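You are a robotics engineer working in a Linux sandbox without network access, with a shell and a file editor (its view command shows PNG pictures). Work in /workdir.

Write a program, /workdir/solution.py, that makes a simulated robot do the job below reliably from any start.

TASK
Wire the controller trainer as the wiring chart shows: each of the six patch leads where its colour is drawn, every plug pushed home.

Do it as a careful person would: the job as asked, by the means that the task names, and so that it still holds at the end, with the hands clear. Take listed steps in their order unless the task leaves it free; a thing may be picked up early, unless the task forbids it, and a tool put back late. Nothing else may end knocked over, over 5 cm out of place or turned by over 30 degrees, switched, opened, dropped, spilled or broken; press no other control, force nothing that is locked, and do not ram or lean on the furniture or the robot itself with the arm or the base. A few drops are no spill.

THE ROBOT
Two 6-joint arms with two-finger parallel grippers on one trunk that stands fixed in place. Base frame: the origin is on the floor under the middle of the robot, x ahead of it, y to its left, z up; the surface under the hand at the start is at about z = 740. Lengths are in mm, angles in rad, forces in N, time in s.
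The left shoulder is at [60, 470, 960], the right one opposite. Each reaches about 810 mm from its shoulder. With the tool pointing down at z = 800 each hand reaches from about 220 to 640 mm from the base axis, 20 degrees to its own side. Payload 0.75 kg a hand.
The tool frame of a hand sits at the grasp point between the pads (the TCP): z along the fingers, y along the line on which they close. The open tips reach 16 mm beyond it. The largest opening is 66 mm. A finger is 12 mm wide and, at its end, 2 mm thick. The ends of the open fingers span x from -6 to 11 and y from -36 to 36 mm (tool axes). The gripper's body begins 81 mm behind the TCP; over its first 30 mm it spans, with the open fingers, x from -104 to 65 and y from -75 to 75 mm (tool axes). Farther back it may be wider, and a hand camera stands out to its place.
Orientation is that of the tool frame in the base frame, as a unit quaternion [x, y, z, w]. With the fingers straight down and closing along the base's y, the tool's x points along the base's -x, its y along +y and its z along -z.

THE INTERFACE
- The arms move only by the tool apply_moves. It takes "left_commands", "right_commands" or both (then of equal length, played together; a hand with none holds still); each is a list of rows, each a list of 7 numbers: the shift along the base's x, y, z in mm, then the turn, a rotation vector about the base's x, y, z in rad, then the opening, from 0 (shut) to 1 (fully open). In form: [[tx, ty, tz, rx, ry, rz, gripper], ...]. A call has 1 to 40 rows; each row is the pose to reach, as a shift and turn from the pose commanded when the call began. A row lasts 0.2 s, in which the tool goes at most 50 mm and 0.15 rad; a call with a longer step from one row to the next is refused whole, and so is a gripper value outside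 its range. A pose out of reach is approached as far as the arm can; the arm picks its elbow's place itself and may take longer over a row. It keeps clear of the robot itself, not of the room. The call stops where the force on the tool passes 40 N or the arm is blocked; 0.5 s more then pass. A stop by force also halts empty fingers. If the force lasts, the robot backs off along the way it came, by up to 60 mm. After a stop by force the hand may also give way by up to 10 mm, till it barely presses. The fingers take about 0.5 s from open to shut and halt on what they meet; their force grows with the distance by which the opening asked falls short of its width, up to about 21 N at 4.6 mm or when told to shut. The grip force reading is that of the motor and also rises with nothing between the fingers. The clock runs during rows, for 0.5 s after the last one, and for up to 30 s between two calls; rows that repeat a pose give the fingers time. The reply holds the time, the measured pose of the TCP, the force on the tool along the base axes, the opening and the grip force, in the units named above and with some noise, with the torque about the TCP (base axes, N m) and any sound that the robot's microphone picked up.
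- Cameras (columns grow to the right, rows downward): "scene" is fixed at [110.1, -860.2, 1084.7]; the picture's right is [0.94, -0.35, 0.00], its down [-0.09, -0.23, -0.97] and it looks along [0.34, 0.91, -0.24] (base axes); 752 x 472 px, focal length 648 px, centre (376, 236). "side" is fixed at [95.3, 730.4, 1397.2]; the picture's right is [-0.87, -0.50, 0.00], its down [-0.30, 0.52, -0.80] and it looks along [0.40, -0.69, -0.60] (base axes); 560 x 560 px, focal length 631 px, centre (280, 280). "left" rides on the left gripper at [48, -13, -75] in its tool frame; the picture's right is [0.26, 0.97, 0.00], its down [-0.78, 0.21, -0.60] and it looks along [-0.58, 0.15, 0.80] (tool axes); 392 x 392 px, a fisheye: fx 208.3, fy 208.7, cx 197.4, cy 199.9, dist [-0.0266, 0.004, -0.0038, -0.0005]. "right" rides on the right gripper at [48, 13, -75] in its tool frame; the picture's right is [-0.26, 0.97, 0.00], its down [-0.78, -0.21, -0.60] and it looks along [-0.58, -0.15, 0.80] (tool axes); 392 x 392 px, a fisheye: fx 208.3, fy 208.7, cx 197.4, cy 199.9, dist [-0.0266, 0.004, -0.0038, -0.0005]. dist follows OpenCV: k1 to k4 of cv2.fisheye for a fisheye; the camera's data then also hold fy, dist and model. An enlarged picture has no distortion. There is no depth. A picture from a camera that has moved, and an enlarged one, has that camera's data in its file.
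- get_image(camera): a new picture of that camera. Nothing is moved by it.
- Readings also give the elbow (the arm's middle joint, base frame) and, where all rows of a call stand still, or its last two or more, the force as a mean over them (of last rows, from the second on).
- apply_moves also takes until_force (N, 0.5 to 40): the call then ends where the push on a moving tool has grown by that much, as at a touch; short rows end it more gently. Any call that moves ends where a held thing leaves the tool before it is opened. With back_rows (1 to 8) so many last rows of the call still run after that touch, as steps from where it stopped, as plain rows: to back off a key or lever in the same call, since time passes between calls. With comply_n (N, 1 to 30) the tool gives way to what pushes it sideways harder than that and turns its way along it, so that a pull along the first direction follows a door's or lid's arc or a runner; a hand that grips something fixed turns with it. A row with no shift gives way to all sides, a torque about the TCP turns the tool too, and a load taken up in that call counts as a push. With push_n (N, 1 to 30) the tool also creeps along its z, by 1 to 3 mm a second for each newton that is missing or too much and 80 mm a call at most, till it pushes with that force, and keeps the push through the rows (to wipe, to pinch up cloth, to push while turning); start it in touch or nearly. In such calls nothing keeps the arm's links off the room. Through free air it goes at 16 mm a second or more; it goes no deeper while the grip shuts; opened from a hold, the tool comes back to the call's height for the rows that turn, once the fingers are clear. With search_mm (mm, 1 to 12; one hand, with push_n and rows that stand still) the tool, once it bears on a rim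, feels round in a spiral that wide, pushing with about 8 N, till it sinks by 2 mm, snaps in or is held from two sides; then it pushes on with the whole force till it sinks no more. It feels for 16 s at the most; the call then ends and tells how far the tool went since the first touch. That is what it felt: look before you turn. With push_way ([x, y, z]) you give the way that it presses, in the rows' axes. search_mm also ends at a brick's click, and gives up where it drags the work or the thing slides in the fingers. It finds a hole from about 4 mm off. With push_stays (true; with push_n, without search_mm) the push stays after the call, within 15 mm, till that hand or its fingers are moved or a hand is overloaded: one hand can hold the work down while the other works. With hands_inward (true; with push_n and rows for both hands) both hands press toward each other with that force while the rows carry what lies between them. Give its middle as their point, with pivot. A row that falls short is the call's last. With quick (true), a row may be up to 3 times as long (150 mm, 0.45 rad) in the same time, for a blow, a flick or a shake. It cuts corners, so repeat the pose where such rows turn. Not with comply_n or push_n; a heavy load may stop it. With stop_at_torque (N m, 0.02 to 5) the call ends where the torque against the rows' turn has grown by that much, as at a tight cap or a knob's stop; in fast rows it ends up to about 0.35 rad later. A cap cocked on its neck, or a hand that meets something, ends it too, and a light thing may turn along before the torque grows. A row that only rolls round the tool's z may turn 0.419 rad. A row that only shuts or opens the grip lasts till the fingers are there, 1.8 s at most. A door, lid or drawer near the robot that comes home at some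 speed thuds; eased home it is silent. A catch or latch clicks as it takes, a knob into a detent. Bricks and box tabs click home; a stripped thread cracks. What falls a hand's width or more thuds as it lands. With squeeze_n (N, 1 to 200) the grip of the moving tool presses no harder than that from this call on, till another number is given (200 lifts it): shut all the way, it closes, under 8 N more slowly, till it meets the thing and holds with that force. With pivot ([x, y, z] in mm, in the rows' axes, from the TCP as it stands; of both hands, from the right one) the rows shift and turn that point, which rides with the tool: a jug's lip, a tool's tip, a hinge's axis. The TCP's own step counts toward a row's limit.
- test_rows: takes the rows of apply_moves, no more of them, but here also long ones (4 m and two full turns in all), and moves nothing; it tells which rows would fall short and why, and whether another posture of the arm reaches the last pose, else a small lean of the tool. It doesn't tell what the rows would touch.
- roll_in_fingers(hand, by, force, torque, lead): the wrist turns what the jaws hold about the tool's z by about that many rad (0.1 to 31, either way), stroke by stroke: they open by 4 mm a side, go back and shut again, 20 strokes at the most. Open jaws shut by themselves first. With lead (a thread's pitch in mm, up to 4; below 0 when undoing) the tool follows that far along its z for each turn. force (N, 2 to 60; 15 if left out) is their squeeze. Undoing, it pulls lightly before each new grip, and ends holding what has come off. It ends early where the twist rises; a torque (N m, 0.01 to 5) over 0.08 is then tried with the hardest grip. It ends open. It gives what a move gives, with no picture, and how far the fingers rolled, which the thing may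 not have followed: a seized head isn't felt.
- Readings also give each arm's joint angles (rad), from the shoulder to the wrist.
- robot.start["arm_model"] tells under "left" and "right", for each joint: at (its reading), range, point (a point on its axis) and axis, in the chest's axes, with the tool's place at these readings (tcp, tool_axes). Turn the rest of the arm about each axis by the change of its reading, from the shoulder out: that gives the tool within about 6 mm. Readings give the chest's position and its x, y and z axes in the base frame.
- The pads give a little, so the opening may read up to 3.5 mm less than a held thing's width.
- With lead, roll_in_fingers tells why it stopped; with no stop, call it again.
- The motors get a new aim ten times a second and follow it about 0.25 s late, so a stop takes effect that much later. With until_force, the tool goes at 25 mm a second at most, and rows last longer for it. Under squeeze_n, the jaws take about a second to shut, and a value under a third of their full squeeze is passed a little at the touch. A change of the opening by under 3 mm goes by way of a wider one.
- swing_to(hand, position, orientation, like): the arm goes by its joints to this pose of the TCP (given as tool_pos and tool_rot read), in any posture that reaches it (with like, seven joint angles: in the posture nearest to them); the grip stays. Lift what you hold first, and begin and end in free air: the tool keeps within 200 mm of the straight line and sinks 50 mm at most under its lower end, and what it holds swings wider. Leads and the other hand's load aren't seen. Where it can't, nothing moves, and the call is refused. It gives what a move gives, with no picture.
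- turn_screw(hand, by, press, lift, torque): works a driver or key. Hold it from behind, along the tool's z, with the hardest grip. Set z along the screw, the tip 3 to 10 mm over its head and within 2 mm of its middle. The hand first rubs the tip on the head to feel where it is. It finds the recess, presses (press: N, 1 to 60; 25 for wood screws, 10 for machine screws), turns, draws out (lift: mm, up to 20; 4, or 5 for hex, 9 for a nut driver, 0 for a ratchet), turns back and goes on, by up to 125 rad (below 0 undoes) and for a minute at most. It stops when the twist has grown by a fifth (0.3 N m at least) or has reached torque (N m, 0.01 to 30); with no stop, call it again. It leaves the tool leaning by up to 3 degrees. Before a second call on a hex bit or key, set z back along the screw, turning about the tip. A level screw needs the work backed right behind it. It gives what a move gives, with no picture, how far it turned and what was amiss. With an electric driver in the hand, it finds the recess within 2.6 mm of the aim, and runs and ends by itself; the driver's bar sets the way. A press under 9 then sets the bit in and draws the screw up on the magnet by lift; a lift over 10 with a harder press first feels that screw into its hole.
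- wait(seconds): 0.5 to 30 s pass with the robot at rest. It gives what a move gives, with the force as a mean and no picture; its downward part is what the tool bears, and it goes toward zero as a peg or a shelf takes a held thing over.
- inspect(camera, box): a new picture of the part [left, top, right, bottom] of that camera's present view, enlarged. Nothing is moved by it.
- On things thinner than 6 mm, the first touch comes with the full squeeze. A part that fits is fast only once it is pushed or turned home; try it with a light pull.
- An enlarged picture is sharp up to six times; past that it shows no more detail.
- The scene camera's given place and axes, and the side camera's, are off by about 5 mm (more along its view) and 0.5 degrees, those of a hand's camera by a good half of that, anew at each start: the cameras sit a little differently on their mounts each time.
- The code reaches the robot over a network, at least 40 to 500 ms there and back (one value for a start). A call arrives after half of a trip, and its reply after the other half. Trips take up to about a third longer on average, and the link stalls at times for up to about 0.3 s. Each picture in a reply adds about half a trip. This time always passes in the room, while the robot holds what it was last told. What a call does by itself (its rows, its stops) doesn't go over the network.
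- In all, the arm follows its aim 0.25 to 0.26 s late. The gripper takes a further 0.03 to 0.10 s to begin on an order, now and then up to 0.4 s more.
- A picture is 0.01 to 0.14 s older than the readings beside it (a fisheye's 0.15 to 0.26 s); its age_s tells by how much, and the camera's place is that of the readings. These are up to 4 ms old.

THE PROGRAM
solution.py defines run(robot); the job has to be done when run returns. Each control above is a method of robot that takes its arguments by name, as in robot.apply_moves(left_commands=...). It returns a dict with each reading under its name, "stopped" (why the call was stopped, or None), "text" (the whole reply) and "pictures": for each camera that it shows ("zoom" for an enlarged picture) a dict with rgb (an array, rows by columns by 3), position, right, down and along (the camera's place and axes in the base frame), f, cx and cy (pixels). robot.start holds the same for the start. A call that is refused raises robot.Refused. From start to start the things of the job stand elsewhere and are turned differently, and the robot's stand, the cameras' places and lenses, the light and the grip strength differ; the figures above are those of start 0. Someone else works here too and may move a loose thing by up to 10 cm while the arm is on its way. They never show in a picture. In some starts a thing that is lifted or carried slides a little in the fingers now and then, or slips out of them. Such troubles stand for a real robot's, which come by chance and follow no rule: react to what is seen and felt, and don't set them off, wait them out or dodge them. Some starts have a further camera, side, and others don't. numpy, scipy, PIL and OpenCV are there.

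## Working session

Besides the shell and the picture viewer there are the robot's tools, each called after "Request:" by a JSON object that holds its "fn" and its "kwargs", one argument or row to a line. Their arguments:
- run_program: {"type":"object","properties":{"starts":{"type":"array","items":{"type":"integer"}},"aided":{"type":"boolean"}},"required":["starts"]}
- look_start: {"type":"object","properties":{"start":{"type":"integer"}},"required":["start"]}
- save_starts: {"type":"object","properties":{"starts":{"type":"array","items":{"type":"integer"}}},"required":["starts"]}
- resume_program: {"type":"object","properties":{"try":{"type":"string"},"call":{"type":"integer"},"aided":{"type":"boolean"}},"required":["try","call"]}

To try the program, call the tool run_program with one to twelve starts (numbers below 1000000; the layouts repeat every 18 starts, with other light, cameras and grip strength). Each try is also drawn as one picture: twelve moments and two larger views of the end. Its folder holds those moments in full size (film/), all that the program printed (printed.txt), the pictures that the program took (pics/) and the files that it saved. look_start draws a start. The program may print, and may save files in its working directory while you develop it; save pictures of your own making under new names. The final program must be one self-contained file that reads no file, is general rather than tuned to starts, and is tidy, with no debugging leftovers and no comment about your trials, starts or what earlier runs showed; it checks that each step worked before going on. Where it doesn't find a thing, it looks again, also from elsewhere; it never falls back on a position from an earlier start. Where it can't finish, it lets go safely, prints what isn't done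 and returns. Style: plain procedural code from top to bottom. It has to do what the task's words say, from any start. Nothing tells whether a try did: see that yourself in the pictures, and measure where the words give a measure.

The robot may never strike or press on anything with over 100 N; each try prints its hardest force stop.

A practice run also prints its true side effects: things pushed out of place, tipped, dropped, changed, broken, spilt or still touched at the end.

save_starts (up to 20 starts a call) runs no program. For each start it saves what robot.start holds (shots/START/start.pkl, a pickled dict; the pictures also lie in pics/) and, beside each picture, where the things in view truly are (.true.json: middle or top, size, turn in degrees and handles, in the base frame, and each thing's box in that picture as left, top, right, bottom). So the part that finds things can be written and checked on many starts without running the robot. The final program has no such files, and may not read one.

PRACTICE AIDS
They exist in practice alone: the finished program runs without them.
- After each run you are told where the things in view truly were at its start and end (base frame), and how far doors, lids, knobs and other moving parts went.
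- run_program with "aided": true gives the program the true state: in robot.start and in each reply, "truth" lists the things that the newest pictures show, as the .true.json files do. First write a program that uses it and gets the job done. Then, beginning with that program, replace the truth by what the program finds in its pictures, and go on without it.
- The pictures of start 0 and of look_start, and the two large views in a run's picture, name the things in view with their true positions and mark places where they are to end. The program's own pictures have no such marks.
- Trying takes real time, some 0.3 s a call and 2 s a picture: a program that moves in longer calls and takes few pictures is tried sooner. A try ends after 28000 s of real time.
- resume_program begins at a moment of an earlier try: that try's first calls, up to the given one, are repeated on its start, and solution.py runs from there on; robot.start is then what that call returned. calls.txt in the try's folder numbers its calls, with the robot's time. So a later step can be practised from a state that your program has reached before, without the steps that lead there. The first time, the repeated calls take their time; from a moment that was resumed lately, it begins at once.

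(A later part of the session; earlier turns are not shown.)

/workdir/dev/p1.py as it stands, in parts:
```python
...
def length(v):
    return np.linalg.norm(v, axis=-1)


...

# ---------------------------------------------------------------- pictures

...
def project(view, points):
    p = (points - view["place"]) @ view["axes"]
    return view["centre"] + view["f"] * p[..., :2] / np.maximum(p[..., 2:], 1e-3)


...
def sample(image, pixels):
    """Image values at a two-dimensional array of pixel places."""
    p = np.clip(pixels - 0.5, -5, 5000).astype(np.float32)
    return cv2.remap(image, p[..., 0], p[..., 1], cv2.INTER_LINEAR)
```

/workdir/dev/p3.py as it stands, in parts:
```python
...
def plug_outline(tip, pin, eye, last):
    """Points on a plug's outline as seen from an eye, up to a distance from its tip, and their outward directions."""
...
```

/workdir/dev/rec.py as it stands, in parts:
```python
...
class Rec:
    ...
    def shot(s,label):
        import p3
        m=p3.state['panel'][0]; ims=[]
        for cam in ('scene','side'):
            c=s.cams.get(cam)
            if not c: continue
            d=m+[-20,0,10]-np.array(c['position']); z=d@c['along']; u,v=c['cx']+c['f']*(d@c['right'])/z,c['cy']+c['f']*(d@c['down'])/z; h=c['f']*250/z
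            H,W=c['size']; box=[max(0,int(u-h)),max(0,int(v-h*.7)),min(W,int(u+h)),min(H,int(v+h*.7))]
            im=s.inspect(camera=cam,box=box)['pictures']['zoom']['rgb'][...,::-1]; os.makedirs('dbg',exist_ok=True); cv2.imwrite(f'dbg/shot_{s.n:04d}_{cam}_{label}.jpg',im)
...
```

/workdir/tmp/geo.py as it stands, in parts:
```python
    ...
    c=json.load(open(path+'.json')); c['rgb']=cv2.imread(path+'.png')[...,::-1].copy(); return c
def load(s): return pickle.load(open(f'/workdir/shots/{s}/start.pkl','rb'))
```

```bash
cd /workdir/dev; sed -n 8,42p ../runs/015_start0/log.txt | cut -c1-170; python - <<'E'
import pickle,numpy as np
st,log=pickle.load(open('/workdir/runs/015_start0/calls.pkl','rb'))
for i in list(range(88,117)):
    name,kw,r=log[i]
    t=[(np.round(x['centre'],1).tolist()) for x in r.get('truth',[]) if x['name']=='yellow plug' and x['centre'][2]>790]
    print(i+1,name,{k:v for k,v in kw.items() if 'commands' not in k and k!='box'},r.get('time_s'),r.get('left_tool_pos'),r.get('left_ft_force'),t,[x[:150] for x in r['text'].split('\n') if x.startswith(('the ','heard','stopp'))])
E
```

```text
[75 221s] down [ 1.8 -2.2  1.8] [-0.1  0.4  0. ] [-3.6, 1.3, 6.7]
[76 222s] grip 11.0 [23.6 -0.  33.4] 51.0
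[78 224s #5] held 0.62 1.0 [24.4 -1.1 33.2] 51.1 -1.0
[78 224s] bearing left 2 0.3 -9.0
[82 237s #6] socket 1.0 3.2 [-0.6 -0.4 -1.3] [ 0.2 -0.3  0.3]
[83 237s #7] held 0.85 0.81 [24.4 -1.1 33.2] 51.1 -1.0
[83 237s] aim 45 [ 1.2  0.3 45.3] [0.1 0.2]
[85 240s #8] socket 0.5 2.4 [-0.7 -0.6 -1.2] [ 0.2 -0.6  0.4]
[86 240s #9] held 0.92 0.96 [24.4 -1.1 33.2] 51.1 -1.0
[86 240s] aim 22 [-1.6  1.5 21.5] [-0.2 -0. ]
[88 242s #10] socket 0.59 2.6 [-1.  -0.8 -1.1] [ 0.2 -0.2  0.3]
[88 242s] aim 8 [0.8 0.1 9.7] [ 0.1 -0.1]
[89 244s] aim 5 [0.2 0.7 3.3] [-0.1  0.3]
[90 244s #11] held 0.75 0.77 [24.4 -1.1 33.2] 51.1 -1.0
[91 250s] STOPPED stopped in row 3 (left hand): it sank and bears again, or is held from two sides; the commanded pose is now the measured one
[91 250s] push [  3.6  -1.7 -11.2] 11.0 [-2.5, 0.9, 0.6] ['the left tool went since the first touch: [0.3, -0.6, -8.6]']
[92 250s #12] held 0.6 0.71 [24.4 -1.1 33.2] 51.1 -1.0
[96 253s #13] held 0.88 0.9 [24.8 -1.3 32.2] 51.2 -1.7
[96 253s] bearing left 2 0.3 -73.0
[99 260s #14] socket 1.0 4.2 [-0.6  0.9 -0.7] [-0.1 -0.2  0.3]
[100 260s #15] held 0.86 0.86 [24.8 -1.3 32.2] 51.2 -1.7
[100 260s] aim 45 [ 1.5  1.6 48.2] [-0.1 -0.2]
[102 262s #16] socket 1.0 4.4 [-0.7  0.8 -1.1] [-0.1 -0.2  0.2]
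[103 262s #17] held 0.86 0.88 [24.8 -1.3 32.2] 51.2 -1.7
[103 262s] aim 22 [-1.2  1.6 23.5] [ 0.4 -0.1]
[105 265s #18] socket 1.0 4.4 [-0.6  0.8 -0.9] [-0.1 -0.5  0.4]
[105 265s] aim 8 [ 0.1 -1.   7.9] [-0.  -0.1]
[106 267s] aim 5 [-1.4 -2.1  0.7] [-0.4  0.3]
[107 268s] aim 4 [0.1 0.  2.5] [-0.2  0. ]
[108 268s #19] held 0.89 1.0 [24.8 -1.3 32.2] 51.2 -1.7
[109 282s] STOPPED stopped in row 3 (left hand): it sank and bears again, or is held from two sides; the commanded pose is now the measured one
[109 282s] push [ -0.2  -0.3 -15. ] 11.0 [-1.2, 0.8, 1.1] ['the left tool went since the first touch: [-4.1, 3.1, -14.0]']
[110 282s #20] held 0.63 0.68 [24.8 -1.3 32.2] 51.2 -1.7
[113 286s] STOPPED stopped in row 11 (left hand): the arm was blocked; the commanded pose is now the measured one
[113 286s] move left [ 51. 180.   0.   0.] [410.8 194.2 746.1] 0.0
89 apply_moves {} 243.9 [504.9, 33.7, 836.2] [-2.2, 2.9, -0.2] [[517.0, 40.0, 822.0]] []
90 inspect {'camera': 'left'} None None None [[517.0, 40.0, 822.0]] []
91 apply_moves {'push_n': 12, 'search_mm': 4, 'push_way': [0, 0, -1]} 250.0 [506.7, 31.6, 822.5] [-2.5, 0.9, 0.6] [[519.0, 39.0, 809.0]] ['the left tool went since the first touch: [0.3, -0.6, -8.6]', 'stopped in row 3 (left hand): it sank and bears again, or is held from two sides; the commanded pose is now the measured one']
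92 inspect {'camera': 'left'} None None None [[519.0, 39.0, 809.0]] []
93 inspect {'camera': 'scene'} None None None [[519.0, 39.0, 809.0]] []
94 inspect {'camera': 'side'} None None None [[519.0, 39.0, 809.0]] []
95 apply_moves {} 253.4 [506.9, 32.6, 870.3] [1.7, -3.5, -0.9] [[520.0, 39.0, 856.0]] []
96 inspect {'camera': 'left'} None None None [[520.0, 39.0, 857.0]] []
97 apply_moves {} 257.6 [505.6, 41.8, 900.5] [-3.0, 2.3, -0.6] [[515.0, 37.0, 896.0]] []
98 apply_moves {} 259.9 [508.9, 43.9, 872.1] [1.2, -0.3, 0.1] [[519.0, 39.0, 867.0]] []
99 inspect {'camera': 'left'} None None None [[519.0, 39.0, 867.0]] []
100 inspect {'camera': 'left'} None None None [[519.0, 39.0, 867.0]] []
101 apply_moves {} 262.5 [507.3, 45.8, 847.3] [3.3, -0.8, 0.1] [[518.0, 42.0, 842.0]] []
102 inspect {'camera': 'left'} None None None [[518.0, 42.0, 842.0]] []
103 inspect {'camera': 'left'} None None None [[518.0, 42.0, 842.0]] []
104 apply_moves {} 264.7 [505.2, 43.7, 832.1] [0.0, 0.0, -0.1] [[516.0, 40.0, 826.0]] []
105 inspect {'camera': 'left'} None None None [[516.0, 40.0, 826.0]] []
106 apply_moves {} 266.6 [504.1, 44.8, 825.0] [-1.8, 2.7, -0.1] [[515.0, 41.0, 819.0]] []
107 apply_moves {} 268.2 [506.3, 44.0, 826.7] [0.1, -0.6, -0.8] [[518.0, 40.0, 821.0]] []
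108 inspect {'camera': 'left'} None None None [[518.0, 40.0, 821.0]] []
109 apply_moves {'push_n': 12, 'search_mm': 4, 'push_way': [0, 0, -1]} 282.4 [504.2, 44.0, 810.1] [-1.2, 0.8, 1.1] [[516.0, 40.0, 807.0]] ['the left tool went since the first touch: [-4.1, 3.1, -14.0]', 'stopped in row 3 (left hand): it sank and bears again, or is held from two sides; the commanded pose is now the measured one']
110 inspect {'camera': 'left'} None None None [[516.0, 40.0, 807.0]] []
111 inspect {'camera': 'scene'} None None None [[516.0, 40.0, 807.0]] []
112 inspect {'camera': 'side'} None None None [[516.0, 40.0, 807.0]] []
113 apply_moves {} 285.6 [502.4, 50.0, 812.1] [5.2, -6.1, -6.2] [[514.0, 45.0, 807.0]] ['stopped in row 11 (left hand): the arm was blocked; the commanded pose is now the measured one']
114 apply_moves {} 287.6 [495.2, 60.8, 844.6] [-4.0, 2.9, 1.4] [[517.0, 41.0, 808.0]] ['stopped in row 5 (left hand): the held thing left the tool; the commanded pose is now the measured one']
115 apply_moves {} 294.0 [398.1, 187.7, 796.9] [-0.1, -0.3, -1.0] [[517.0, 41.0, 808.0]] []
116 apply_moves {} 296.4 [394.8, 185.8, 760.4] [0.7, -1.0, -0.4] [[517.0, 41.0, 808.0]] []
117 apply_moves {} 297.7 [394.7, 185.9, 760.4] [0.6, -1.1, -0.4] [[517.0, 41.0, 808.0]] []
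```

```bash
cd /workdir/dev; cat > pushes2.py <<'E'
import pickle,numpy as np,glob,sys,re
for f in sorted(glob.glob(f'/workdir/runs/{sys.argv[1]}*/calls.pkl')):
    st,log=pickle.load(open(f,'rb')); out=[]
    for i,(name,kw,r) in enumerate(log):
        if 'push_n' in kw:
            h='left' if 'left_commands' in kw else 'right'; p=np.array(r[h+'_tool_pos'])
            T=[np.array(x['centre']) for x in log[min(i+1,len(log)-1)][2].get('truth',[]) if 'plug' in x['name']]
            t=min(T,key=lambda t:np.linalg.norm(t-p)) if T else None
            w=re.search(r'first touch: \[(.*)\]',r['text']); w=[round(float(v)) for v in w.group(1).split(',')] if w else None
            prev=[x[2]['time_s'] for x in log[:i] if 'time_s' in x[2]][-1]
            out.append(f"{i+1}{h[0]}:{'?' if t is None or np.linalg.norm(t-p)>35 else int(t[2]-805)}{'S' if 'snap' in r['text'] else ''}{str(w).replace(' ','')}{r['time_s']-prev:.0f}s")
    print(f.split('/')[-2],' '.join(out[:int(sys.argv[2])]))
E
python pushes2.py 015 20
```

```text
015_start0 91l:4[0,-1,-9]6s 109l:2[-4,3,-14]14s 459l:43[-5,0,2]17s 478l:43[-2,0,0]17s 518r:2[-1,0,-11]6s 949l:12[11,6,-4]15s 966l:7[-2,5,-8]12s 1007l:13[9,2,-2]12s 1026l:13[-2,-2,-2]18s 1067l:13[9,4,-2]12s 1083l:12[-4,-1,-3]19s 1123l:13[10,4,-2]12s 1142l:13[-1,-1,-1]18s 1185l:8[7,0,-8]14s 1201l:1[1,-6,-8]8s 1243l:13[3,-6,-5]17s 1262l:7[4,3,-12]19s 1330r:?[-1,-10,-10]14s 1347r:3[-3,2,-16]10s 1396r:?[-2,-10,-7]13s
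015_start1 86l:4[-5,2,-10]9s 105l:11[11,5,-3]11s 143l:0S[-1,0,-13]7s 198l:12[-6,-2,-3]19s 216l:-1[-7,-6,-16]15s 255l:?S[-4,1,-6]11s 292r:0S[-1,0,-13]7s 348r:3[0,-1,-9]6s 364r:4[0,0,-9]7s 403r:3[0,-2,-9]7s 419r:4[1,-1,-9]7s 458r:3[-1,-4,-12]9s 475r:-3[6,-12,-24]17s 512r:5[0,-3,-8]9s 530r:0S[0,0,-6]9s 588l:0S[-1,0,-12]4s 622l:0S[-1,1,-13]7s 683r:?S[-1,0,-13]6s 740r:?[0,0,-8]4s 759r:?[-3,2,-7]18s
015_start11 89l:3[-1,0,-10]5s 107l:9[-5,3,-6]10s 151r:5[-2,1,-9]17s 168r:13[5,-4,-1]18s 208r:1S[-4,-2,-13]8s 260r:13[-8,10,-2]14s 276r:3[-1,-3,-11]9s 313r:12[-7,8,-4]16s 329r:10[-1,-3,-4]18s 370r:0S[-3,0,-7]15s 409r:0S[0,-1,-6]9s 464l:5[-1,2,-10]9s 482l:-1S[-3,2,-14]10s 542l:4[-2,1,-10]9s 559l:0S[-3,3,-14]8s 594r:0S[-3,-3,-14]10s 656r:?S[-2,0,-13]6s 693r:?S[0,-1,-5]7s 892r:0S[-1,-2,-13]6s 949r:0S[-2,-1,-14]7s
015_start14 91l:0S[-1,0,-7]7s 127l:0S[0,0,-6]7s 164r:0S[0,-2,-8]18s 198r:0S[-1,-1,-13]7s 259l:0S[0,-1,-7]9s 292r:-5[3,1,-6]5s 308r:-9[0,2,-4]20s 352r:5[-4,0,-10]15s 369r:0[0,0,-5]9s 530r:?S[0,-1,-6]8s 709l:4[-1,3,-10]6s 727l:4[-1,2,-10]7s 771l:0S[0,0,-6]7s 922r:0S[0,-1,-5]7s 984r:2[-1,-2,-11]8s 1002r:11[4,-4,-4]18s 1044r:4[-1,-1,-10]6s 1063r:2[-2,-1,-11]11s
015_start15 88l:0S[1,0,-6]9s 121l:1S[0,0,-5]9s 156r:5[0,1,-7]5s 174r:0S[0,-1,-13]7s 240l:0S[-3,1,-14]9s 295l:0S[-2,1,-14]7s 332l:4[-1,1,-9]8s 351l:0S[-1,1,-13]7s 416r:?[-1,-2,-9]7s 433r:?S[-1,-2,-13]6s 465r:?S[0,-2,-13]7s 575l:2[-1,0,-5]20s 594l:12[-2,-1,-4]19s 632l:1S[0,0,-6]8s 684l:0S[-1,-1,-13]5s 823r:13S[0,-2,-8]13s 870r:0S[0,0,-6]10s
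015_start2 93l:3[-1,1,-9]6s 112l:6[-1,4,-6]8s 151l:4[-2,2,-10]12s 168l:9[4,0,-6]19s 207l:1S[0,0,-6]10s 260r:0S[-1,-1,-13]7s 300r:2[-1,-3,-12]6s 319r:9[1,-3,-5]9s 358r:10[4,-2,-5]16s 376r:6[3,-4,-6]7s 416r:13[-2,10,-1]14s 433r:9[1,-4,-7]15s 474r:9[-2,-9,-8]14s 493r:-2[2,-8,-15]10s 539r:13[-1,10,-4]16s 558r:9[0,-7,-5]19s 645r:8[3,-6,-8]19s 663r:4[1,-4,-6]8s 702r:11[-2,10,-4]15s 719r:-3[5,-9,-18]9s
015_start4 88l:2[-3,2,-11]11s 106l:0S[0,0,-6]9s 175l:0S[-1,0,-6]9s 213r:3[0,-4,-11]8s 232r:10[3,-5,-5]8s 270r:10[0,-8,-6]14s 289r:-3[6,-8,-18]10s 336r:1[0,-10,-16]18s 354r:-4[2,0,-5]8s 406r:13[0,-6,-6]19s 424r:0[7,-8,-19]16s 461r:13[-2,9,-4]18s 478r:5[0,1,-10]15s 519r:10[-1,-2,-6]19s 535r:6[-1,5,-6]16s 597l:6[2,2,-9]12s 615l:8[4,1,-6]12s 659l:8[0,-4,-8]18s 675l:3[-8,2,-9]17s 722l:8[-3,-1,-7]19s
015_start7 95l:4[-4,0,-10]8s 113l:4[-4,1,-10]9s 153l:13[9,5,-1]12s 172l:13[-1,-1,0]19s 213l:0S[-2,1,-14]7s 274r:3[-1,-4,-10]9s 293r:6[-5,-4,-10]13s 336r:5[-1,-1,-9]9s 354r:3[-2,-2,-10]9s 395r:7[-2,-7,-9]14s 411r:-4[-3,4,-14]9s 453r:9[-1,-1,-7]19s 471r:5[3,2,-6]14s 517r:13[0,1,-1]19s 534r:6[3,3,-10]17s 655l:3[-2,0,-10]7s 673l:13[-2,-1,0]19s 716l:0S[-3,1,-14]7s 750l:13[10,6,-2]12s 769l:-4[-9,2,-18]13s
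```

```bash
cd /workdir/dev; cat > brief.py <<'E'
import re,sys,glob
for f in sorted(glob.glob(f'/workdir/runs/{sys.argv[1]}/log.txt')):
    print('==',f.split('/')[-2]); cur=[]; t0=0
    for l in open(f):
        m=re.match(r'\[(\d+) (\d+)s(?: #(\d+))?\] (\w+|=====)(.*)',l)
        if not m: cur.append(l.strip()[:100]); continue
        n,t,k,w,rest=m.groups(); rest=re.sub(r'\s+',' ',rest).replace('[ ','[').strip()
        if w=='plan':
            x=rest.split('}')[1].split(); cur.append(f"P{rest.split()[1]}(c{x[0]} s{x[1]} {x[2][0]})")
        elif w=='move':
            v=re.findall(r'-?\d+\.?\d*',rest); cur.append('M'+(f"{rest[0]}{float(v[0]):.0f}>{float(v[4]):.0f},{float(v[5]):.0f}@{float(v[7]):.0f}" if v else '-'))
        elif w=='confirm':
            x=rest.split(); p=float(rest.split('pitch ')[1].split()[0]); cur.append(('x'+k if float(x[1])<=.55 else 'c'+(f'{p:.0f}' if abs(p)>8 else '')))
        elif w=='grip': cur.append('G'+rest.split()[0])
        elif w=='down':
            v=list(map(float,re.findall(r'-?\d+\.?\d*',rest)))
            if sum(a*a for a in v[:3])>16: cur.append(f'DOWN{v[:3]}'.replace(' ',''))
        elif w=='push': cur.append('SNAP' if 'snap' in rest else 'miss'+re.findall(r'-?\d+\.?\d*',rest)[2])
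        elif w=='STOPPED' and 'sank' not in rest and 'felt' not in rest and 'search' not in rest: cur.append('!'+n+rest.split('): ')[-1][:22].replace(' ','_'))
        elif w=='laid' and float(rest.split()[0])<9: cur.append('LAID-EMPTY')
        elif w in('lost','none','regrasp','shifted','doubt','Traceback','sweep','unplug','tug'): cur.append(w+rest[:25])
        elif w=='=====':
            s=' '.join(cur); s=re.sub(r'(x\d+)( x\d+)+( x\d+)',lambda m:m.group(1)+'..'+m.group(3).strip(),s)
            print(f' {n} +{int(t)-t0}s {rest}: {s}'[:230]); cur=[]; t0=int(t)
        if 'joint path' in rest: cur.append('JP')
    if cur: print('  ',' '.join(cur)[:600])
E
for s in 15 11 14 1; do python brief.py 015_start$s; done
```

```text
== 015_start15
 58 +188s surveyed: JP
 94 +73s yellow 0 1: c c P2(c1.4 s-84 l) c c G11.0 SNAP
 127 +69s yellow 1 2: c12 P8(c1.8 s0 l) c18 c21 G11.5 SNAP
 180 +95s black 0 3: c JP c P3(c0.8 s-87 r) c c G11.2 miss-11.7 SNAP
 192 +22s black 1 3: c P7(cinf s0 N) Mr115>262,40@-80 c c27 regraspNone
 212 +41s black 2 3: c P7(cinf s0 N) Mr115>262,40@-80 c c G11.0
 246 +71s black 3 4: c P7(c1.8 s0 l) c JP c G11.2 SNAP
 268 +44s blue 0 4: c c P1(c0.8 s87 l) Ml90>476,274@0 c c G11.2
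 301 +60s blue 1 5: c c P1(c1.5 s-25 l) c c G11.2 SNAP
 357 +92s blue 2 6: x77 x78 c18 P9(c1.1 s0 l) c19 c18 G11.0 miss-12. SNAP
 385 +56s white 0 6: c JP x99..x101 c P4(c1.4 s94 r) Mr90>409,-217@0 c c G11.0
 439 +87s white 1 7: c x106..x108 c P4(c0.2 s-43 r) c c G11.2 miss-12.6 SNAP
 471 +58s white 2 8: c23 P11(c1.2 s0 r) c22 c22 G11.5 SNAP
 493 +43s red 0 8: c c P0(c8.5 s137 r) Mr90>262,40@-100 c c G11.2
 516 +48s red 1 8: c c20 P0(c8.6 s-28 r) Mr115>273,120@-80 c21 c21 G11.0
 531 +29s red 2 8: c x148 c P0(cinf s-28 N) Ml90>386,210@-20 x150
 605 +156s red 3 8: x151 c9 x153..x155 c9 P0(c2.4 s-13 l) c regrasp[62. 180. 0. -19.] c G11.2 miss-14.6 miss-5.3 Ml61>469,224@-100
 638 +56s red 4 9: c c P0(c0.2 s-86 l) c c G11.2 SNAP
 658 +43s red 5 9: c P6(cinf s0 N) Ml115>284,199@-100 c c G11.0
 690 +53s red 6 10: c P6(c0.3 s0 l) c c G11.3 SNAP
 713 +47s green 0 10: c c P5(c5.6 s117 l) Ml115>262,40@80 c c G11.0
 736 +47s green 1 10: c c P5(c6.7 s-4 l) Ml130>266,-81@80 c c G11.0
 756 +52s green 2 10: c c c JP c P5(c1.7 s-75 r) c-14 JP regraspNone
 767 +17s green 3 10: c c P5(c1.8 s-74 r) c9 regraspNone
 829 +128s green 4 11: c c c P5(c2.7 s0 r) c c G11.3 SNAP !826the_held_thing_left_th
 876 +98s green 5 12: c P10(c4.6 s0 r) c c G11.2 SNAP
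   JP
== 015_start11
 61 +192s surveyed: 
 118 +93s yellow 0 0: c c P2(c1.2 s-21 l) c c G10.8 miss-11. !95the_arm_was_blocked;_t miss-6.1 Ml48>353,-91@-40
 179 +128s yellow 1 0: c c P2(c2.8 s-8 r) c c G10.8 miss-9.6 miss-1.1 Mr52>352,-171@-60
 214 +51s yellow 2 1: c c P2(c0.3 s-8 r) c c G10.8 SNAP
 234 +36s yellow 3 1: c P8(cinf s0 N) Mr90>354,-11@80 c c G11.4
 288 +104s yellow 4 1: c P8(c1.5 s0 r) c c G11.1 miss-4.5 miss-12.7 Mr49>353,-91@60 JP
 340 +106s yellow 5 1: c P8(c1.9 s0 r) c c G10.8 miss-5.1 miss-6.4 Mr52>415,94@20
 376 +78s yellow 6 2: c P8(c2.5 s0 r) c c G11.4 SNAP
 415 +67s black 0 3: c x106..x108 c P3(c0.4 s-26 r) c c G10.8 SNAP
 436 +37s black 1 3: c P7(cinf s0 N) Mr115>353,-91@-80 c x122 G10.8
 488 +92s black 2 4: c P7(c2.0 s0 l) c c G11.1 miss-9.6 SNAP
 509 +40s blue 0 4: c c P1(c2.3 s111 l) Ml90>415,94@20 c c G11.1
 565 +86s blue 1 5: c c P1(c1.2 s-31 l) c c G10.8 miss-10. SNAP
 600 +67s blue 2 6: c14 P9(c2.8 s0 r) c13 c13 DOWN[0.9,5.6,3.4] G11.1 SNAP
 626 +40s white 0 6: c x178..x180 c P4(c0.2 s53 r) Mr90>531,-352@-20 c c DOWN[1.5,-1.4,4.3] G10.8
 662 +60s white 1 7: c x185 c P4(c1.1 s-33 r) c c G10.8 SNAP
 699 +55s white 2 8: x197 c P11(c2.4 s0 r) c c G10.8 SNAP
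 722 +44s red 0 8: c c P0(c3.8 s143 r) Mr65>374,69@40 c x212 G11.1
 740 +39s red 1 8: c c38 P0(c7.4 s-44 r) Mr90>354,-11@-80 x215
 755 +34s red 2 8: c c42 P0(c6.1 s-43 r) Mr90>354,-11@-80 x218
 770 +34s red 3 8: c c42 P0(c6.1 s-42 r) Mr90>354,-11@-80 x221
 785 +34s red 4 8: c c42 P0(c6.1 s-42 r) Mr90>354,-11@-80 x224
 800 +33s red 5 8: c c42 P0(c6.1 s-43 r) Mr90>354,-11@-80 x227
 815 +34s red 6 8: c c42 P0(c6.1 s-43 r) Mr90>354,-11@-80 x230
 837 +44s green 0 8: c c P5(cinf s70 N) Ml65>353,-131@-60 c c G10.8
 863 +56s green 1 8: c c P5(c0.4 s84 r) Ml115>353,-51@80 c c G10.8
 898 +62s green 2 9: c c P5(c1.7 s-20 r) c c G10.8 SNAP
 921 +46s green 3 9: c25 P10(cinf s0 N) Mr90>352,-251@100 c24 c26 G10.8
 955 +50s green 4 10: c P10(c0.9 s0 r) c c G11.1 SNAP
== 015_start14
 59 +173s surveyed: 
 97 +64s yellow 0 1: c c P2(c1.4 s-82 l) c c G11.0 SNAP
 133 +64s yellow 1 2: c17 P8(c3.1 s0 l) c18 c21 G11.5 SNAP
 170 +85s black 0 3: c c P3(c1.3 s-23 r) c c G12.0 SNAP
 204 +51s black 1 4: x36 c14 P7(c1.8 s0 r) c17 c18 DOWN[3.9,1.0,2.4] G11.0 SNAP
 226 +39s blue 0 4: c c P1(c0.7 s117 l) Ml90>345,142@60 c c G11.0
 265 +64s blue 1 5: c x53 c P1(c0.5 s-7 l) c c G11.0 SNAP
 319 +107s blue 2 5: c P9(c3.2 s0 r) c c G11.0 !281the_arm_was_blocked;_t miss-17.5 miss-25.3 Mr65>286,66@80
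 380 +116s blue 3 5: c P9(c1.9 s0 r) c JP c G11.0 miss-12.4 miss-16.9 Mr50>287,-54@80
 412 +63s blue 4 5: x103 nonefound
 443 +60s blue 5 5: x104 nonefound
 475 +64s blue 6 5: x105 nonefound
 496 +33s white 0 5: c c P4(c0.4 s94 r) Mr90>390,-302@0 c c G11.0
 536 +61s white 1 6: c x111..x113 c P4(c0.2 s-40 r) c JP c G11.0 JP SNAP
 552 +25s white 2 6: c P11(c3.1 s0 r) c c DOWN[3.9,1.9,5.6]
 570 +24s white 3 6: c P11(c2.5 s0 r) c c !565the_force_on_the_tool_ DOWN[4.0,0.6,11.5]
 587 +24s white 4 6: c P11(c2.7 s0 r) c c DOWN[3.4,2.2,7.3]
 605 +24s white 5 6: c P11(c2.7 s0 r) c c !600the_force_on_the_tool_ DOWN[4.6,2.3,9.1]
 623 +26s white 6 6: c P11(c2.7 s0 r) c c DOWN[3.4,1.5,6.9]
 673 +100s red 0 6: c P0(c6.1 s0 r) JP Mr115>286,66@-100 c c G11.0
 738 +114s red 1 6: c12 x144 c12 P0(c0.6 s-35 l) c12 c13 G11.0 miss-11.5 miss-11.2 Ml49>345,117@-100
 777 +70s red 2 7: c15 c12 P0(c0.3 s-40 l) c15 c16 G12.0 SNAP
 784 +12s red 3 7: c30 P6(cinf s0 N) M-
 790 +5s red 4 7: c31 P6(cinf s0 N) M-
 796 +5s red 5 7: c30 P6(cinf s0 N) M-
 802 +5s red 6 7: c30 P6(cinf s0 N) M-
 826 +43s green 0 7: c c P5(cinf s166 N) Ml90>287,-54@80 c c G11.0
 876 +109s green 1 7: c P5(cinf s0 N) Mr90>470,-352@-20 c c G11.2
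 928 +90s green 2 8: c x188 c c P5(c0.2 s-28 r) c c G11.0 SNAP
 939 +25s green 3 8: c P10(cinf s0 N) M-
 958 +36s green 4 8: c P10(c3.5 s0 r) c c G22.5 lost22.5
 1013 +101s green 5 8: c P10(c2.2 s0 r) c c G11.0 miss-12.4 miss-5.1 Mr56>289,-254@100
 1074 +110s green 6 8: c JP P10(c0.3 s0 r) c JP c G11.2 JP miss-11. miss-9.2 Mr50>288,-174@80
   JP
== 015_start1
 55 +171s surveyed: 
 116 +120s yellow 0 0: c c P2(c0.5 s-55 l) c c G11.0 miss-12.5 miss-6. Ml51>441,229@-20
 149 +59s yellow 1 1: c c9 P2(c0.2 s-27 l) c c G11.0 SNAP
 169 +39s yellow 2 1: c P8(cinf s0 N) Ml130>262,137@80 c c G11.0
 227 +126s yellow 3 1: c P8(c1.8 s0 l) c c G11.2 miss-7. miss-20.9 Ml55>281,178@80
 261 +62s yellow 4 2: c P8(c1.4 s0 l) c c G11.0 SNAP
 298 +73s black 0 3: c JP c P3(c0.7 s-78 r) c c G11.0 SNAP
 319 +46s black 1 3: c15 P7(c4.6 s0 r) Mr90>446,-191@20 c15 c14 G11.0
 375 +101s black 2 3: c P7(c2.5 s0 r) c c DOWN[-3.3,4.2,1.0] G11.0 miss-13.1 miss-12.5 Mr50>405,-166@20
 430 +95s black 3 3: c P7(c2.1 s0 r) c c G11.0 miss-13.5 miss-13.4 Mr51>265,-103@100
 487 +110s black 4 3: c P7(c2.4 s0 r) c c G11.5 miss-14.4 !464the_arm_was_blocked;_t miss-26.5 Mr51>365,-166@100
 536 +82s black 5 4: c P7(c1.4 s0 r) c17 c G11.5 miss-12.4 SNAP
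 559 +49s blue 0 4: c JP c P1(c0.3 s29 l) Ml90>401,229@-20 c c G11.0
 594 +59s blue 1 5: c c P1(c0.3 s-59 l) c c G11.0 SNAP
 628 +58s blue 2 6: c20 P9(c3.1 s0 l) c19 c20 G11.2 SNAP
 654 +51s white 0 6: c JP c P4(c0.3 s60 r) Mr65>326,-217@-60 c x187 G11.0
 689 +59s white 1 7: c c P4(c0.4 s-30 r) c c G11.0 SNAP
 699 +18s white 2 7: c P11(c1.0 s0 r) x201
 770 +122s white 3 7: x202..x207 c14 P11(c0.2 s0 r) c c G11.0 miss-12.4 miss-9.7 Mr52>265,-103@100
 788 +28s white 4 7: c P11(c0.3 s0 r) c c G2.0 lost2.0
 843 +98s white 5 7: c P11(c1.2 s0 r) c c G11.0 miss-11.3 miss-3.6 Mr54>446,-191@100
 892 +83s white 6 8: c P11(c0.2 s0 r) c12 c G11.0 miss-11.3 SNAP
 922 +59s red 0 8: c c17 P0(c9.7 s85 r) Mr115>263,17@-80 c c DOWN[-1.2,3.4,5.2] G11.0
 945 +46s red 1 8: c c21 P0(c8.5 s0 r) Mr115>262,97@-80 c22 c23 G11.0 LAID-EMPTY
 996 +87s red 2 9: c c19 P0(c2.2 s-68 l) c JP c G11.0 miss-13.8 SNAP
 1016 +43s red 3 9: c P6(cinf s0 N) Ml90>320,278@60 c c G11.5
 1049 +56s red 4 10: c P6(c0.6 s0 l) c c G11.0 SNAP
 1073 +49s green 0 10: c c P5(c6.1 s146 l) Ml115>263,17@80 c c G11.0
 1097 +46s green 1 10: c20 c9 P5(c6.8 s-19 l) Ml115>264,-63@80 c c G11.0
 1119 +53s green 2 10: c13 c P5(c1.6 s2 r) Mr90>446,-240@-20 c JP c G11.0
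 1163 +73s green 3 11: c x323 c10 P5(c1.3 s-101 r) c10 c11 G11.0 SNAP
 1223 +110s green 4 11: x335 c P10(c2.7 s0 r) c JP c G11.0 miss-10.7 miss-14.4 Mr63>326,-242@-60
 1279 +97s green 5 11: c P10(c2.0 s0 r) c c G11.0 miss-14.4 miss-12.2 Mr49>265,-143@100
 1331 +94s green 6 11: c P10(c1.5 s0 r) c c G11.0 miss-13.7 miss-14.5 Mr55>326,-192@100
   JP
```

```bash
cd /workdir/dev; grep -E "#(21[3-8]|10[3-5])\]" ../runs/015_start11/log.txt | tail -6; grep -E "#(10[3-5]|1(69|7[0-3]))\]" ../runs/015_start14/log.txt; ls ../runs/015_start14/dbg | grep -E "shot.*(blue[34]|white[23]|red[23]|end)"; python - <<'E'
import cv2,glob,numpy as np,pickle
from p3 import *
ims=[]
for run,k in (('015_start11',214),('015_start11',215),('015_start14',103),('015_start14',171)):
    view,plug,panel=pickle.load(open(f'/workdir/runs/{run}/dbg/{k:03d}.pkl','rb')); im=view['rgb'][...,::-1].copy()
    if plug is not None:
        for p in project(view,plug_outline(*plug,view['place'],57)[0]): cv2.circle(im,tuple(np.clip(p,-999,999).astype(int)),1,(255,0,255),-1)
    ims.append(im)
row=np.hstack(ims); r2=[]
for f in ('015_start11/dbg/shot*scene_red2*','015_start14/dbg/shot*scene_blue4*','015_start14/dbg/shot*scene_white3*','015_start14/dbg/shot*scene_red4*'):
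    r2.append(cv2.resize(cv2.imread(glob.glob('/workdir/runs/'+f)[0]),(784,549),interpolation=cv2.INTER_AREA))
cv2.imwrite('/workdir/tmp/a.png',np.vstack([row,np.hstack(r2[:2]),np.hstack(r2[2:])]))
E
```

```text
[725 1382s #213] confirm red 0.94 [366.3  62.1 747.9] 78.0 pitch 1.0 slid 0.3
[732 1396s #214] confirm red 0.86 [ 461.6 -254.3  760.4] -48.0 pitch 38.0 slid 4.6
[737 1413s #215] confirm red 0 [ 461.6 -254.3  760.4] -48.0 pitch 38.0 slid 0.0
[744 1426s #216] confirm red 0.94 [364.9  61.  747.8] 78.0 pitch 1.0 slid 0.3
[748 1435s #217] confirm red 0.72 [ 461.9 -254.6  762.2] -49.0 pitch 42.0 slid 4.6
[752 1448s #218] confirm red 0 [ 461.9 -254.6  762.2] -49.0 pitch 42.0 slid 0.0
[388 779s #103] confirm blue 0.26 [338.  -69.3 747.5] -98.0 pitch -4.0 slid 1.2
[437 876s #104] confirm blue 0.26 [337.8 -68.5 747.5] -98.0 pitch -4.0 slid 1.0
[469 940s #105] confirm blue 0.28 [337.5 -68.7 747.1] -98.0 pitch -2.0 slid 0.6
[760 1430s #169] socket 1.0 4.2 [ 3.  -3.5 -0.9] [-0.2 -0.4  0. ]
[761 1430s #170] held 0.7 0.71 [31.2 -0.5 28.9] 53.0 -0.2
[763 1432s #171] socket 1.0 2.8 [ 3.1 -3.2 -1. ] [-0.2 -0.3  0. ]
[764 1432s #172] held 0.84 0.78 [31.2 -0.5 28.9] 53.0 -0.2
[766 1434s #173] socket 0.69 2.3 [ 2.9 -2.6 -0.9] [-0.1 -0.3  0.1]
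shot_0378_scene_blue3.jpg
shot_0379_side_blue3.jpg
shot_0410_scene_blue4.jpg
shot_0411_side_blue4.jpg
shot_0550_scene_white2.jpg
shot_0551_side_white2.jpg
shot_0568_scene_white3.jpg
shot_0569_side_white3.jpg
shot_0775_scene_red2.jpg
shot_0776_side_red2.jpg
shot_0782_scene_red3.jpg
shot_0783_side_red3.jpg
shot_1089_scene_end.jpg
shot_1090_side_end.jpg
```

View /workdir/tmp/a.png

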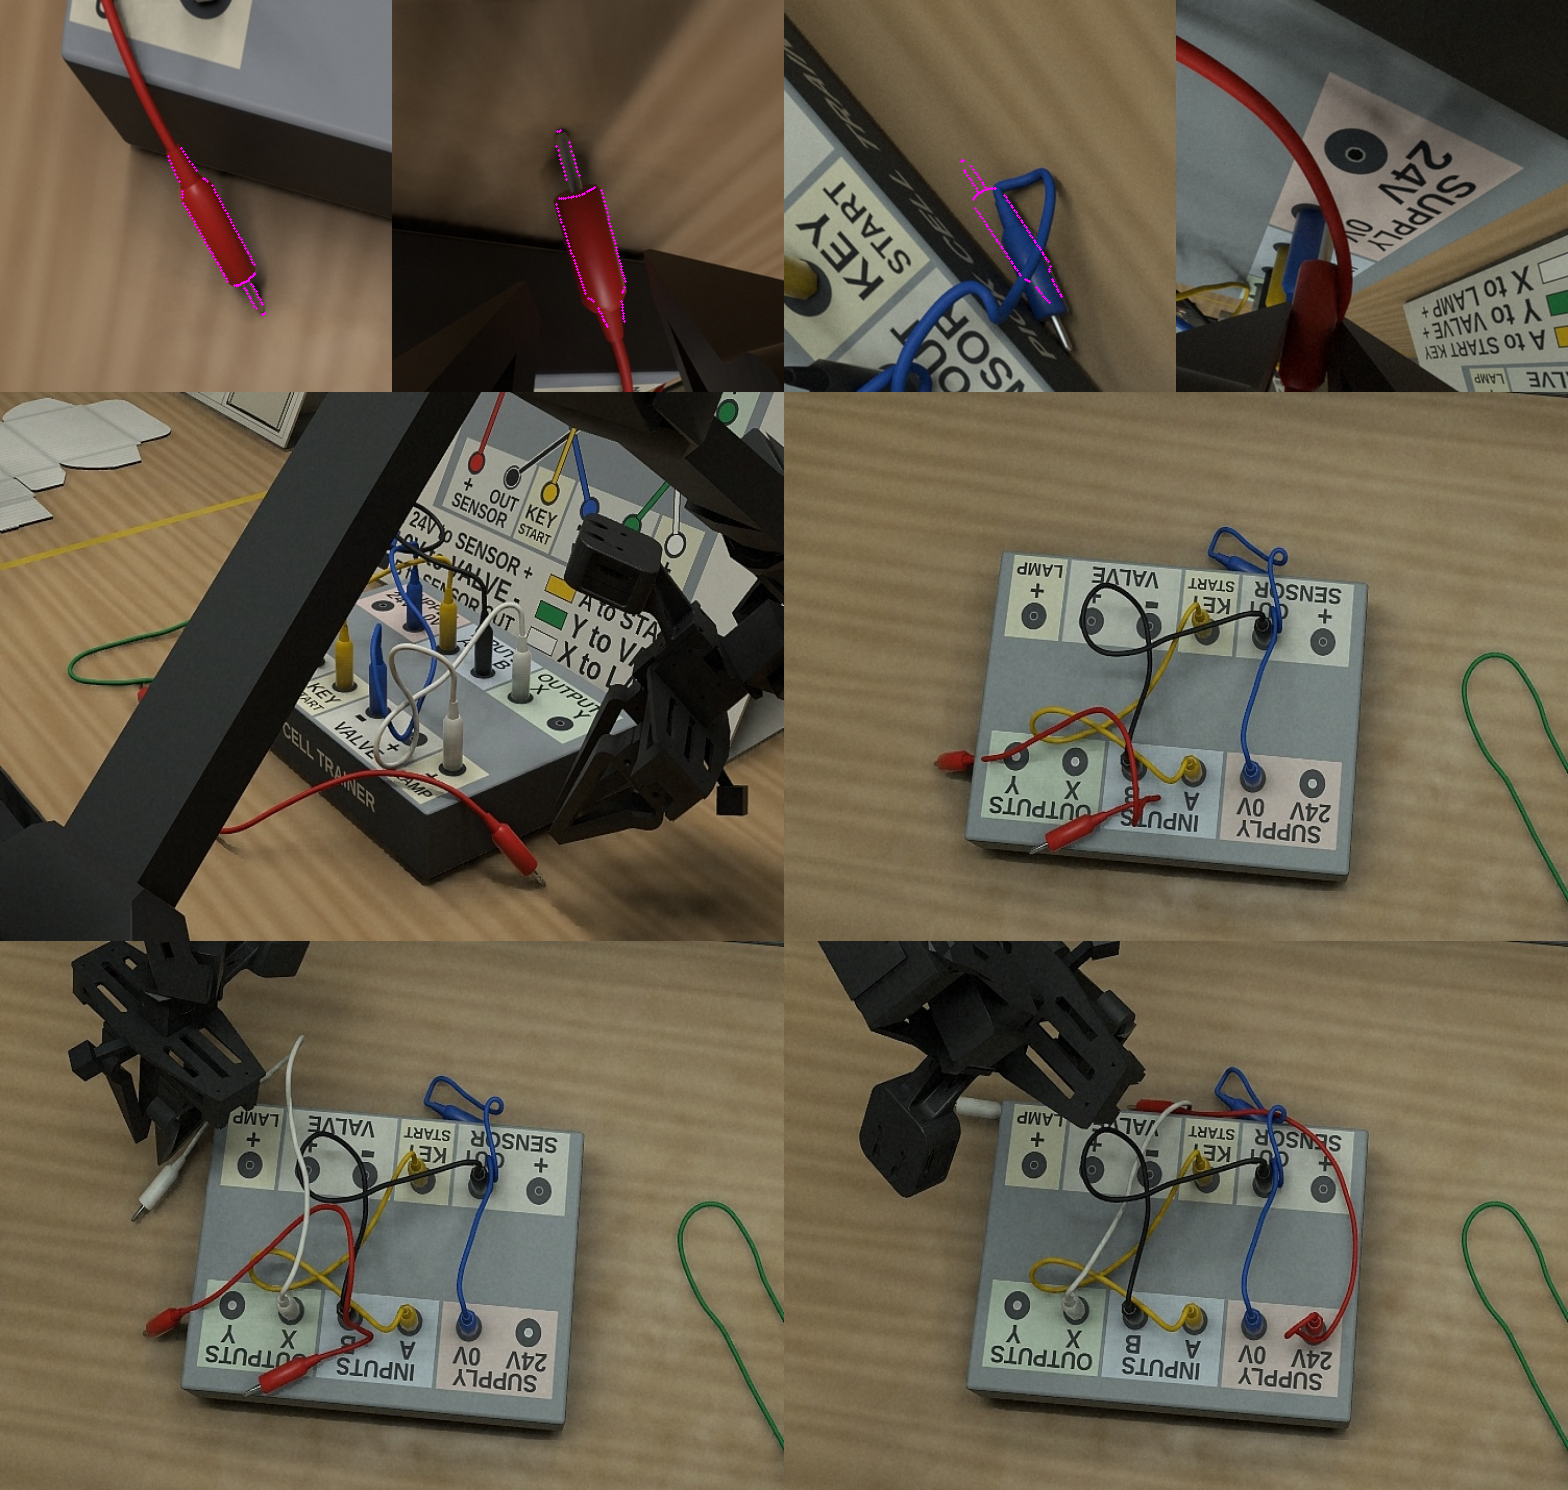

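```bash
cd /workdir/dev; awk '/yellow 1 2/,/black 0 3/' ../runs/015_start14/log.txt | cut -c1-130 | head -14; python dbg.py 015_start14 24-31
```

```text
[133 301s] ===== yellow 1 2
[137 312s #24] confirm black 0.91 [ 450.4 -309.2  747. ] 13.0 pitch 2.0 slid 0.5
[138 312s #25] confirm black 0.92 [ 483.3 -345.8  746.9] 13.0 pitch 1.0 slid 0.5
[138 312s] plan black 3 {'left': 3.9, 'right': 0.2} 1.3 -23 right [ 51. 180.  -9.   0.]
[143 328s #26] confirm black 0.99 [ 485.4 -345.   746.7] 13.0 pitch -1.0 slid 0.9
[145 330s #27] confirm black 0.98 [ 484.5 -345.5  746.7] 13.0 pitch -0.0 slid 0.8
[147 334s] down [ 0.7 -0.2 -0.7] [0.1 0.2 0.2] [-3.8, 0.9, 4.9]
[148 340s] grip 12.0 [24.1 -0.  33.4] 50.0
[150 342s #28] held 0.75 0.95 [25.9  0.2 34.3] 49.8 0.0
[150 342s] bearing right 3 0.2 101.0
[153 352s #29] socket 1.0 4.1 [ 0.1  0.1 -0.2] [0.3 0.3 0.2]
[154 352s #30] held 0.82 0.84 [25.9  0.2 34.3] 49.8 0.0
[154 352s] aim 45 [ 3.  -0.6 43.5] [-0.2  0.3]
[156 354s #31] socket 1.0 2.6 [ 0.3 -0.1 -1.1] [0.3 0.2 0.1]
```

View /workdir/tmp/a.png

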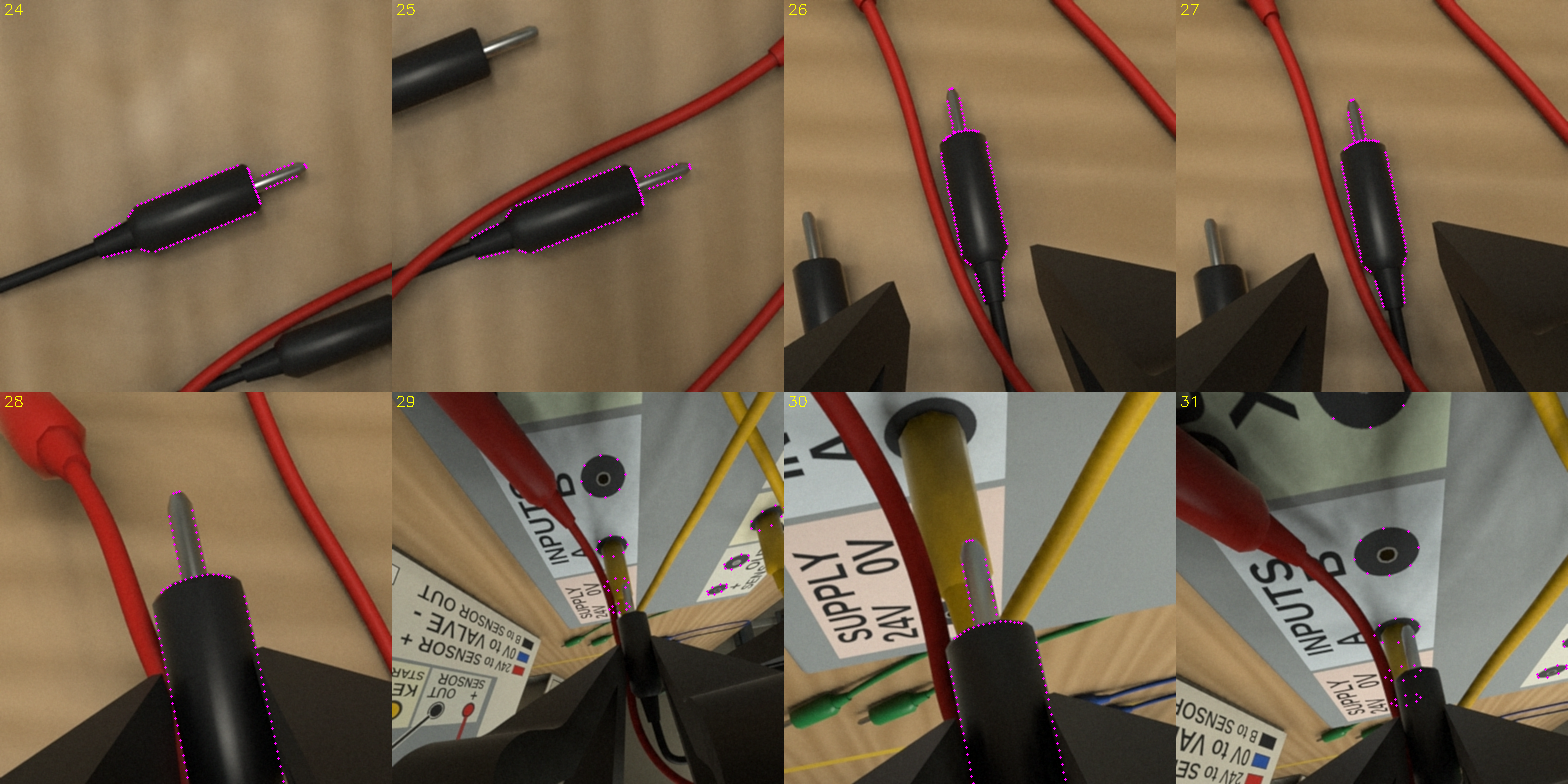

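```bash
cd /workdir/dev; ls ../shots | tr '\n' ' '; python - <<'E'
import pickle,numpy as np,cv2
from p1 import *
out=[]
for s in range(18):
    st=pickle.load(open(f'/workdir/shots/{s}/start.pkl','rb')); best=None; acc=None
    x,y=np.meshgrid(np.arange(700,150,-2.2),np.arange(570,-570,-2.2),indexing='ij'); P=np.dstack([x,y,0*x+743])
    res=np.zeros(x.shape); im=np.zeros(x.shape+(3,),np.uint8)
    for c in ('scene','side'):
        p=st['pictures'].get(c)
        if not p: continue
        v=dict(place=np.array(p['position']),axes=np.array([p['right'],p['down'],p['along']]).T,f=p['f'],centre=np.array([p['cx'],p['cy']]))
        px=project(v,P); d=P-v['place']; q=p['f']*(-d[...,2])/length(d)**2; H,W=p['rgb'].shape[:2]
        q=q*(px[...,0]>0)*(px[...,0]<W)*(px[...,1]>0)*(px[...,1]<H); s_=sample(p['rgb'],px); q=q*(0.05+(cv2.blur(s_.max(-1),(9,9))>60))
        im[q>res]=s_[q>res]; res=np.maximum(res,q)
    im=cv2.convertScaleAbs(im[...,::-1],alpha=130/np.median(im[im.sum(-1)>0].max(-1))); cv2.putText(im,str(s),(3,18),0,.7,(0,255,255),2); out.append(im)
cv2.imwrite('/workdir/tmp/a.png',np.vstack([np.hstack(out[i:i+3]) for i in range(0,18,3)]))
E
```

```text
0 1 10 11 12 13 14 15 16 17 2 3 4 5 6 7 8 9 
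```

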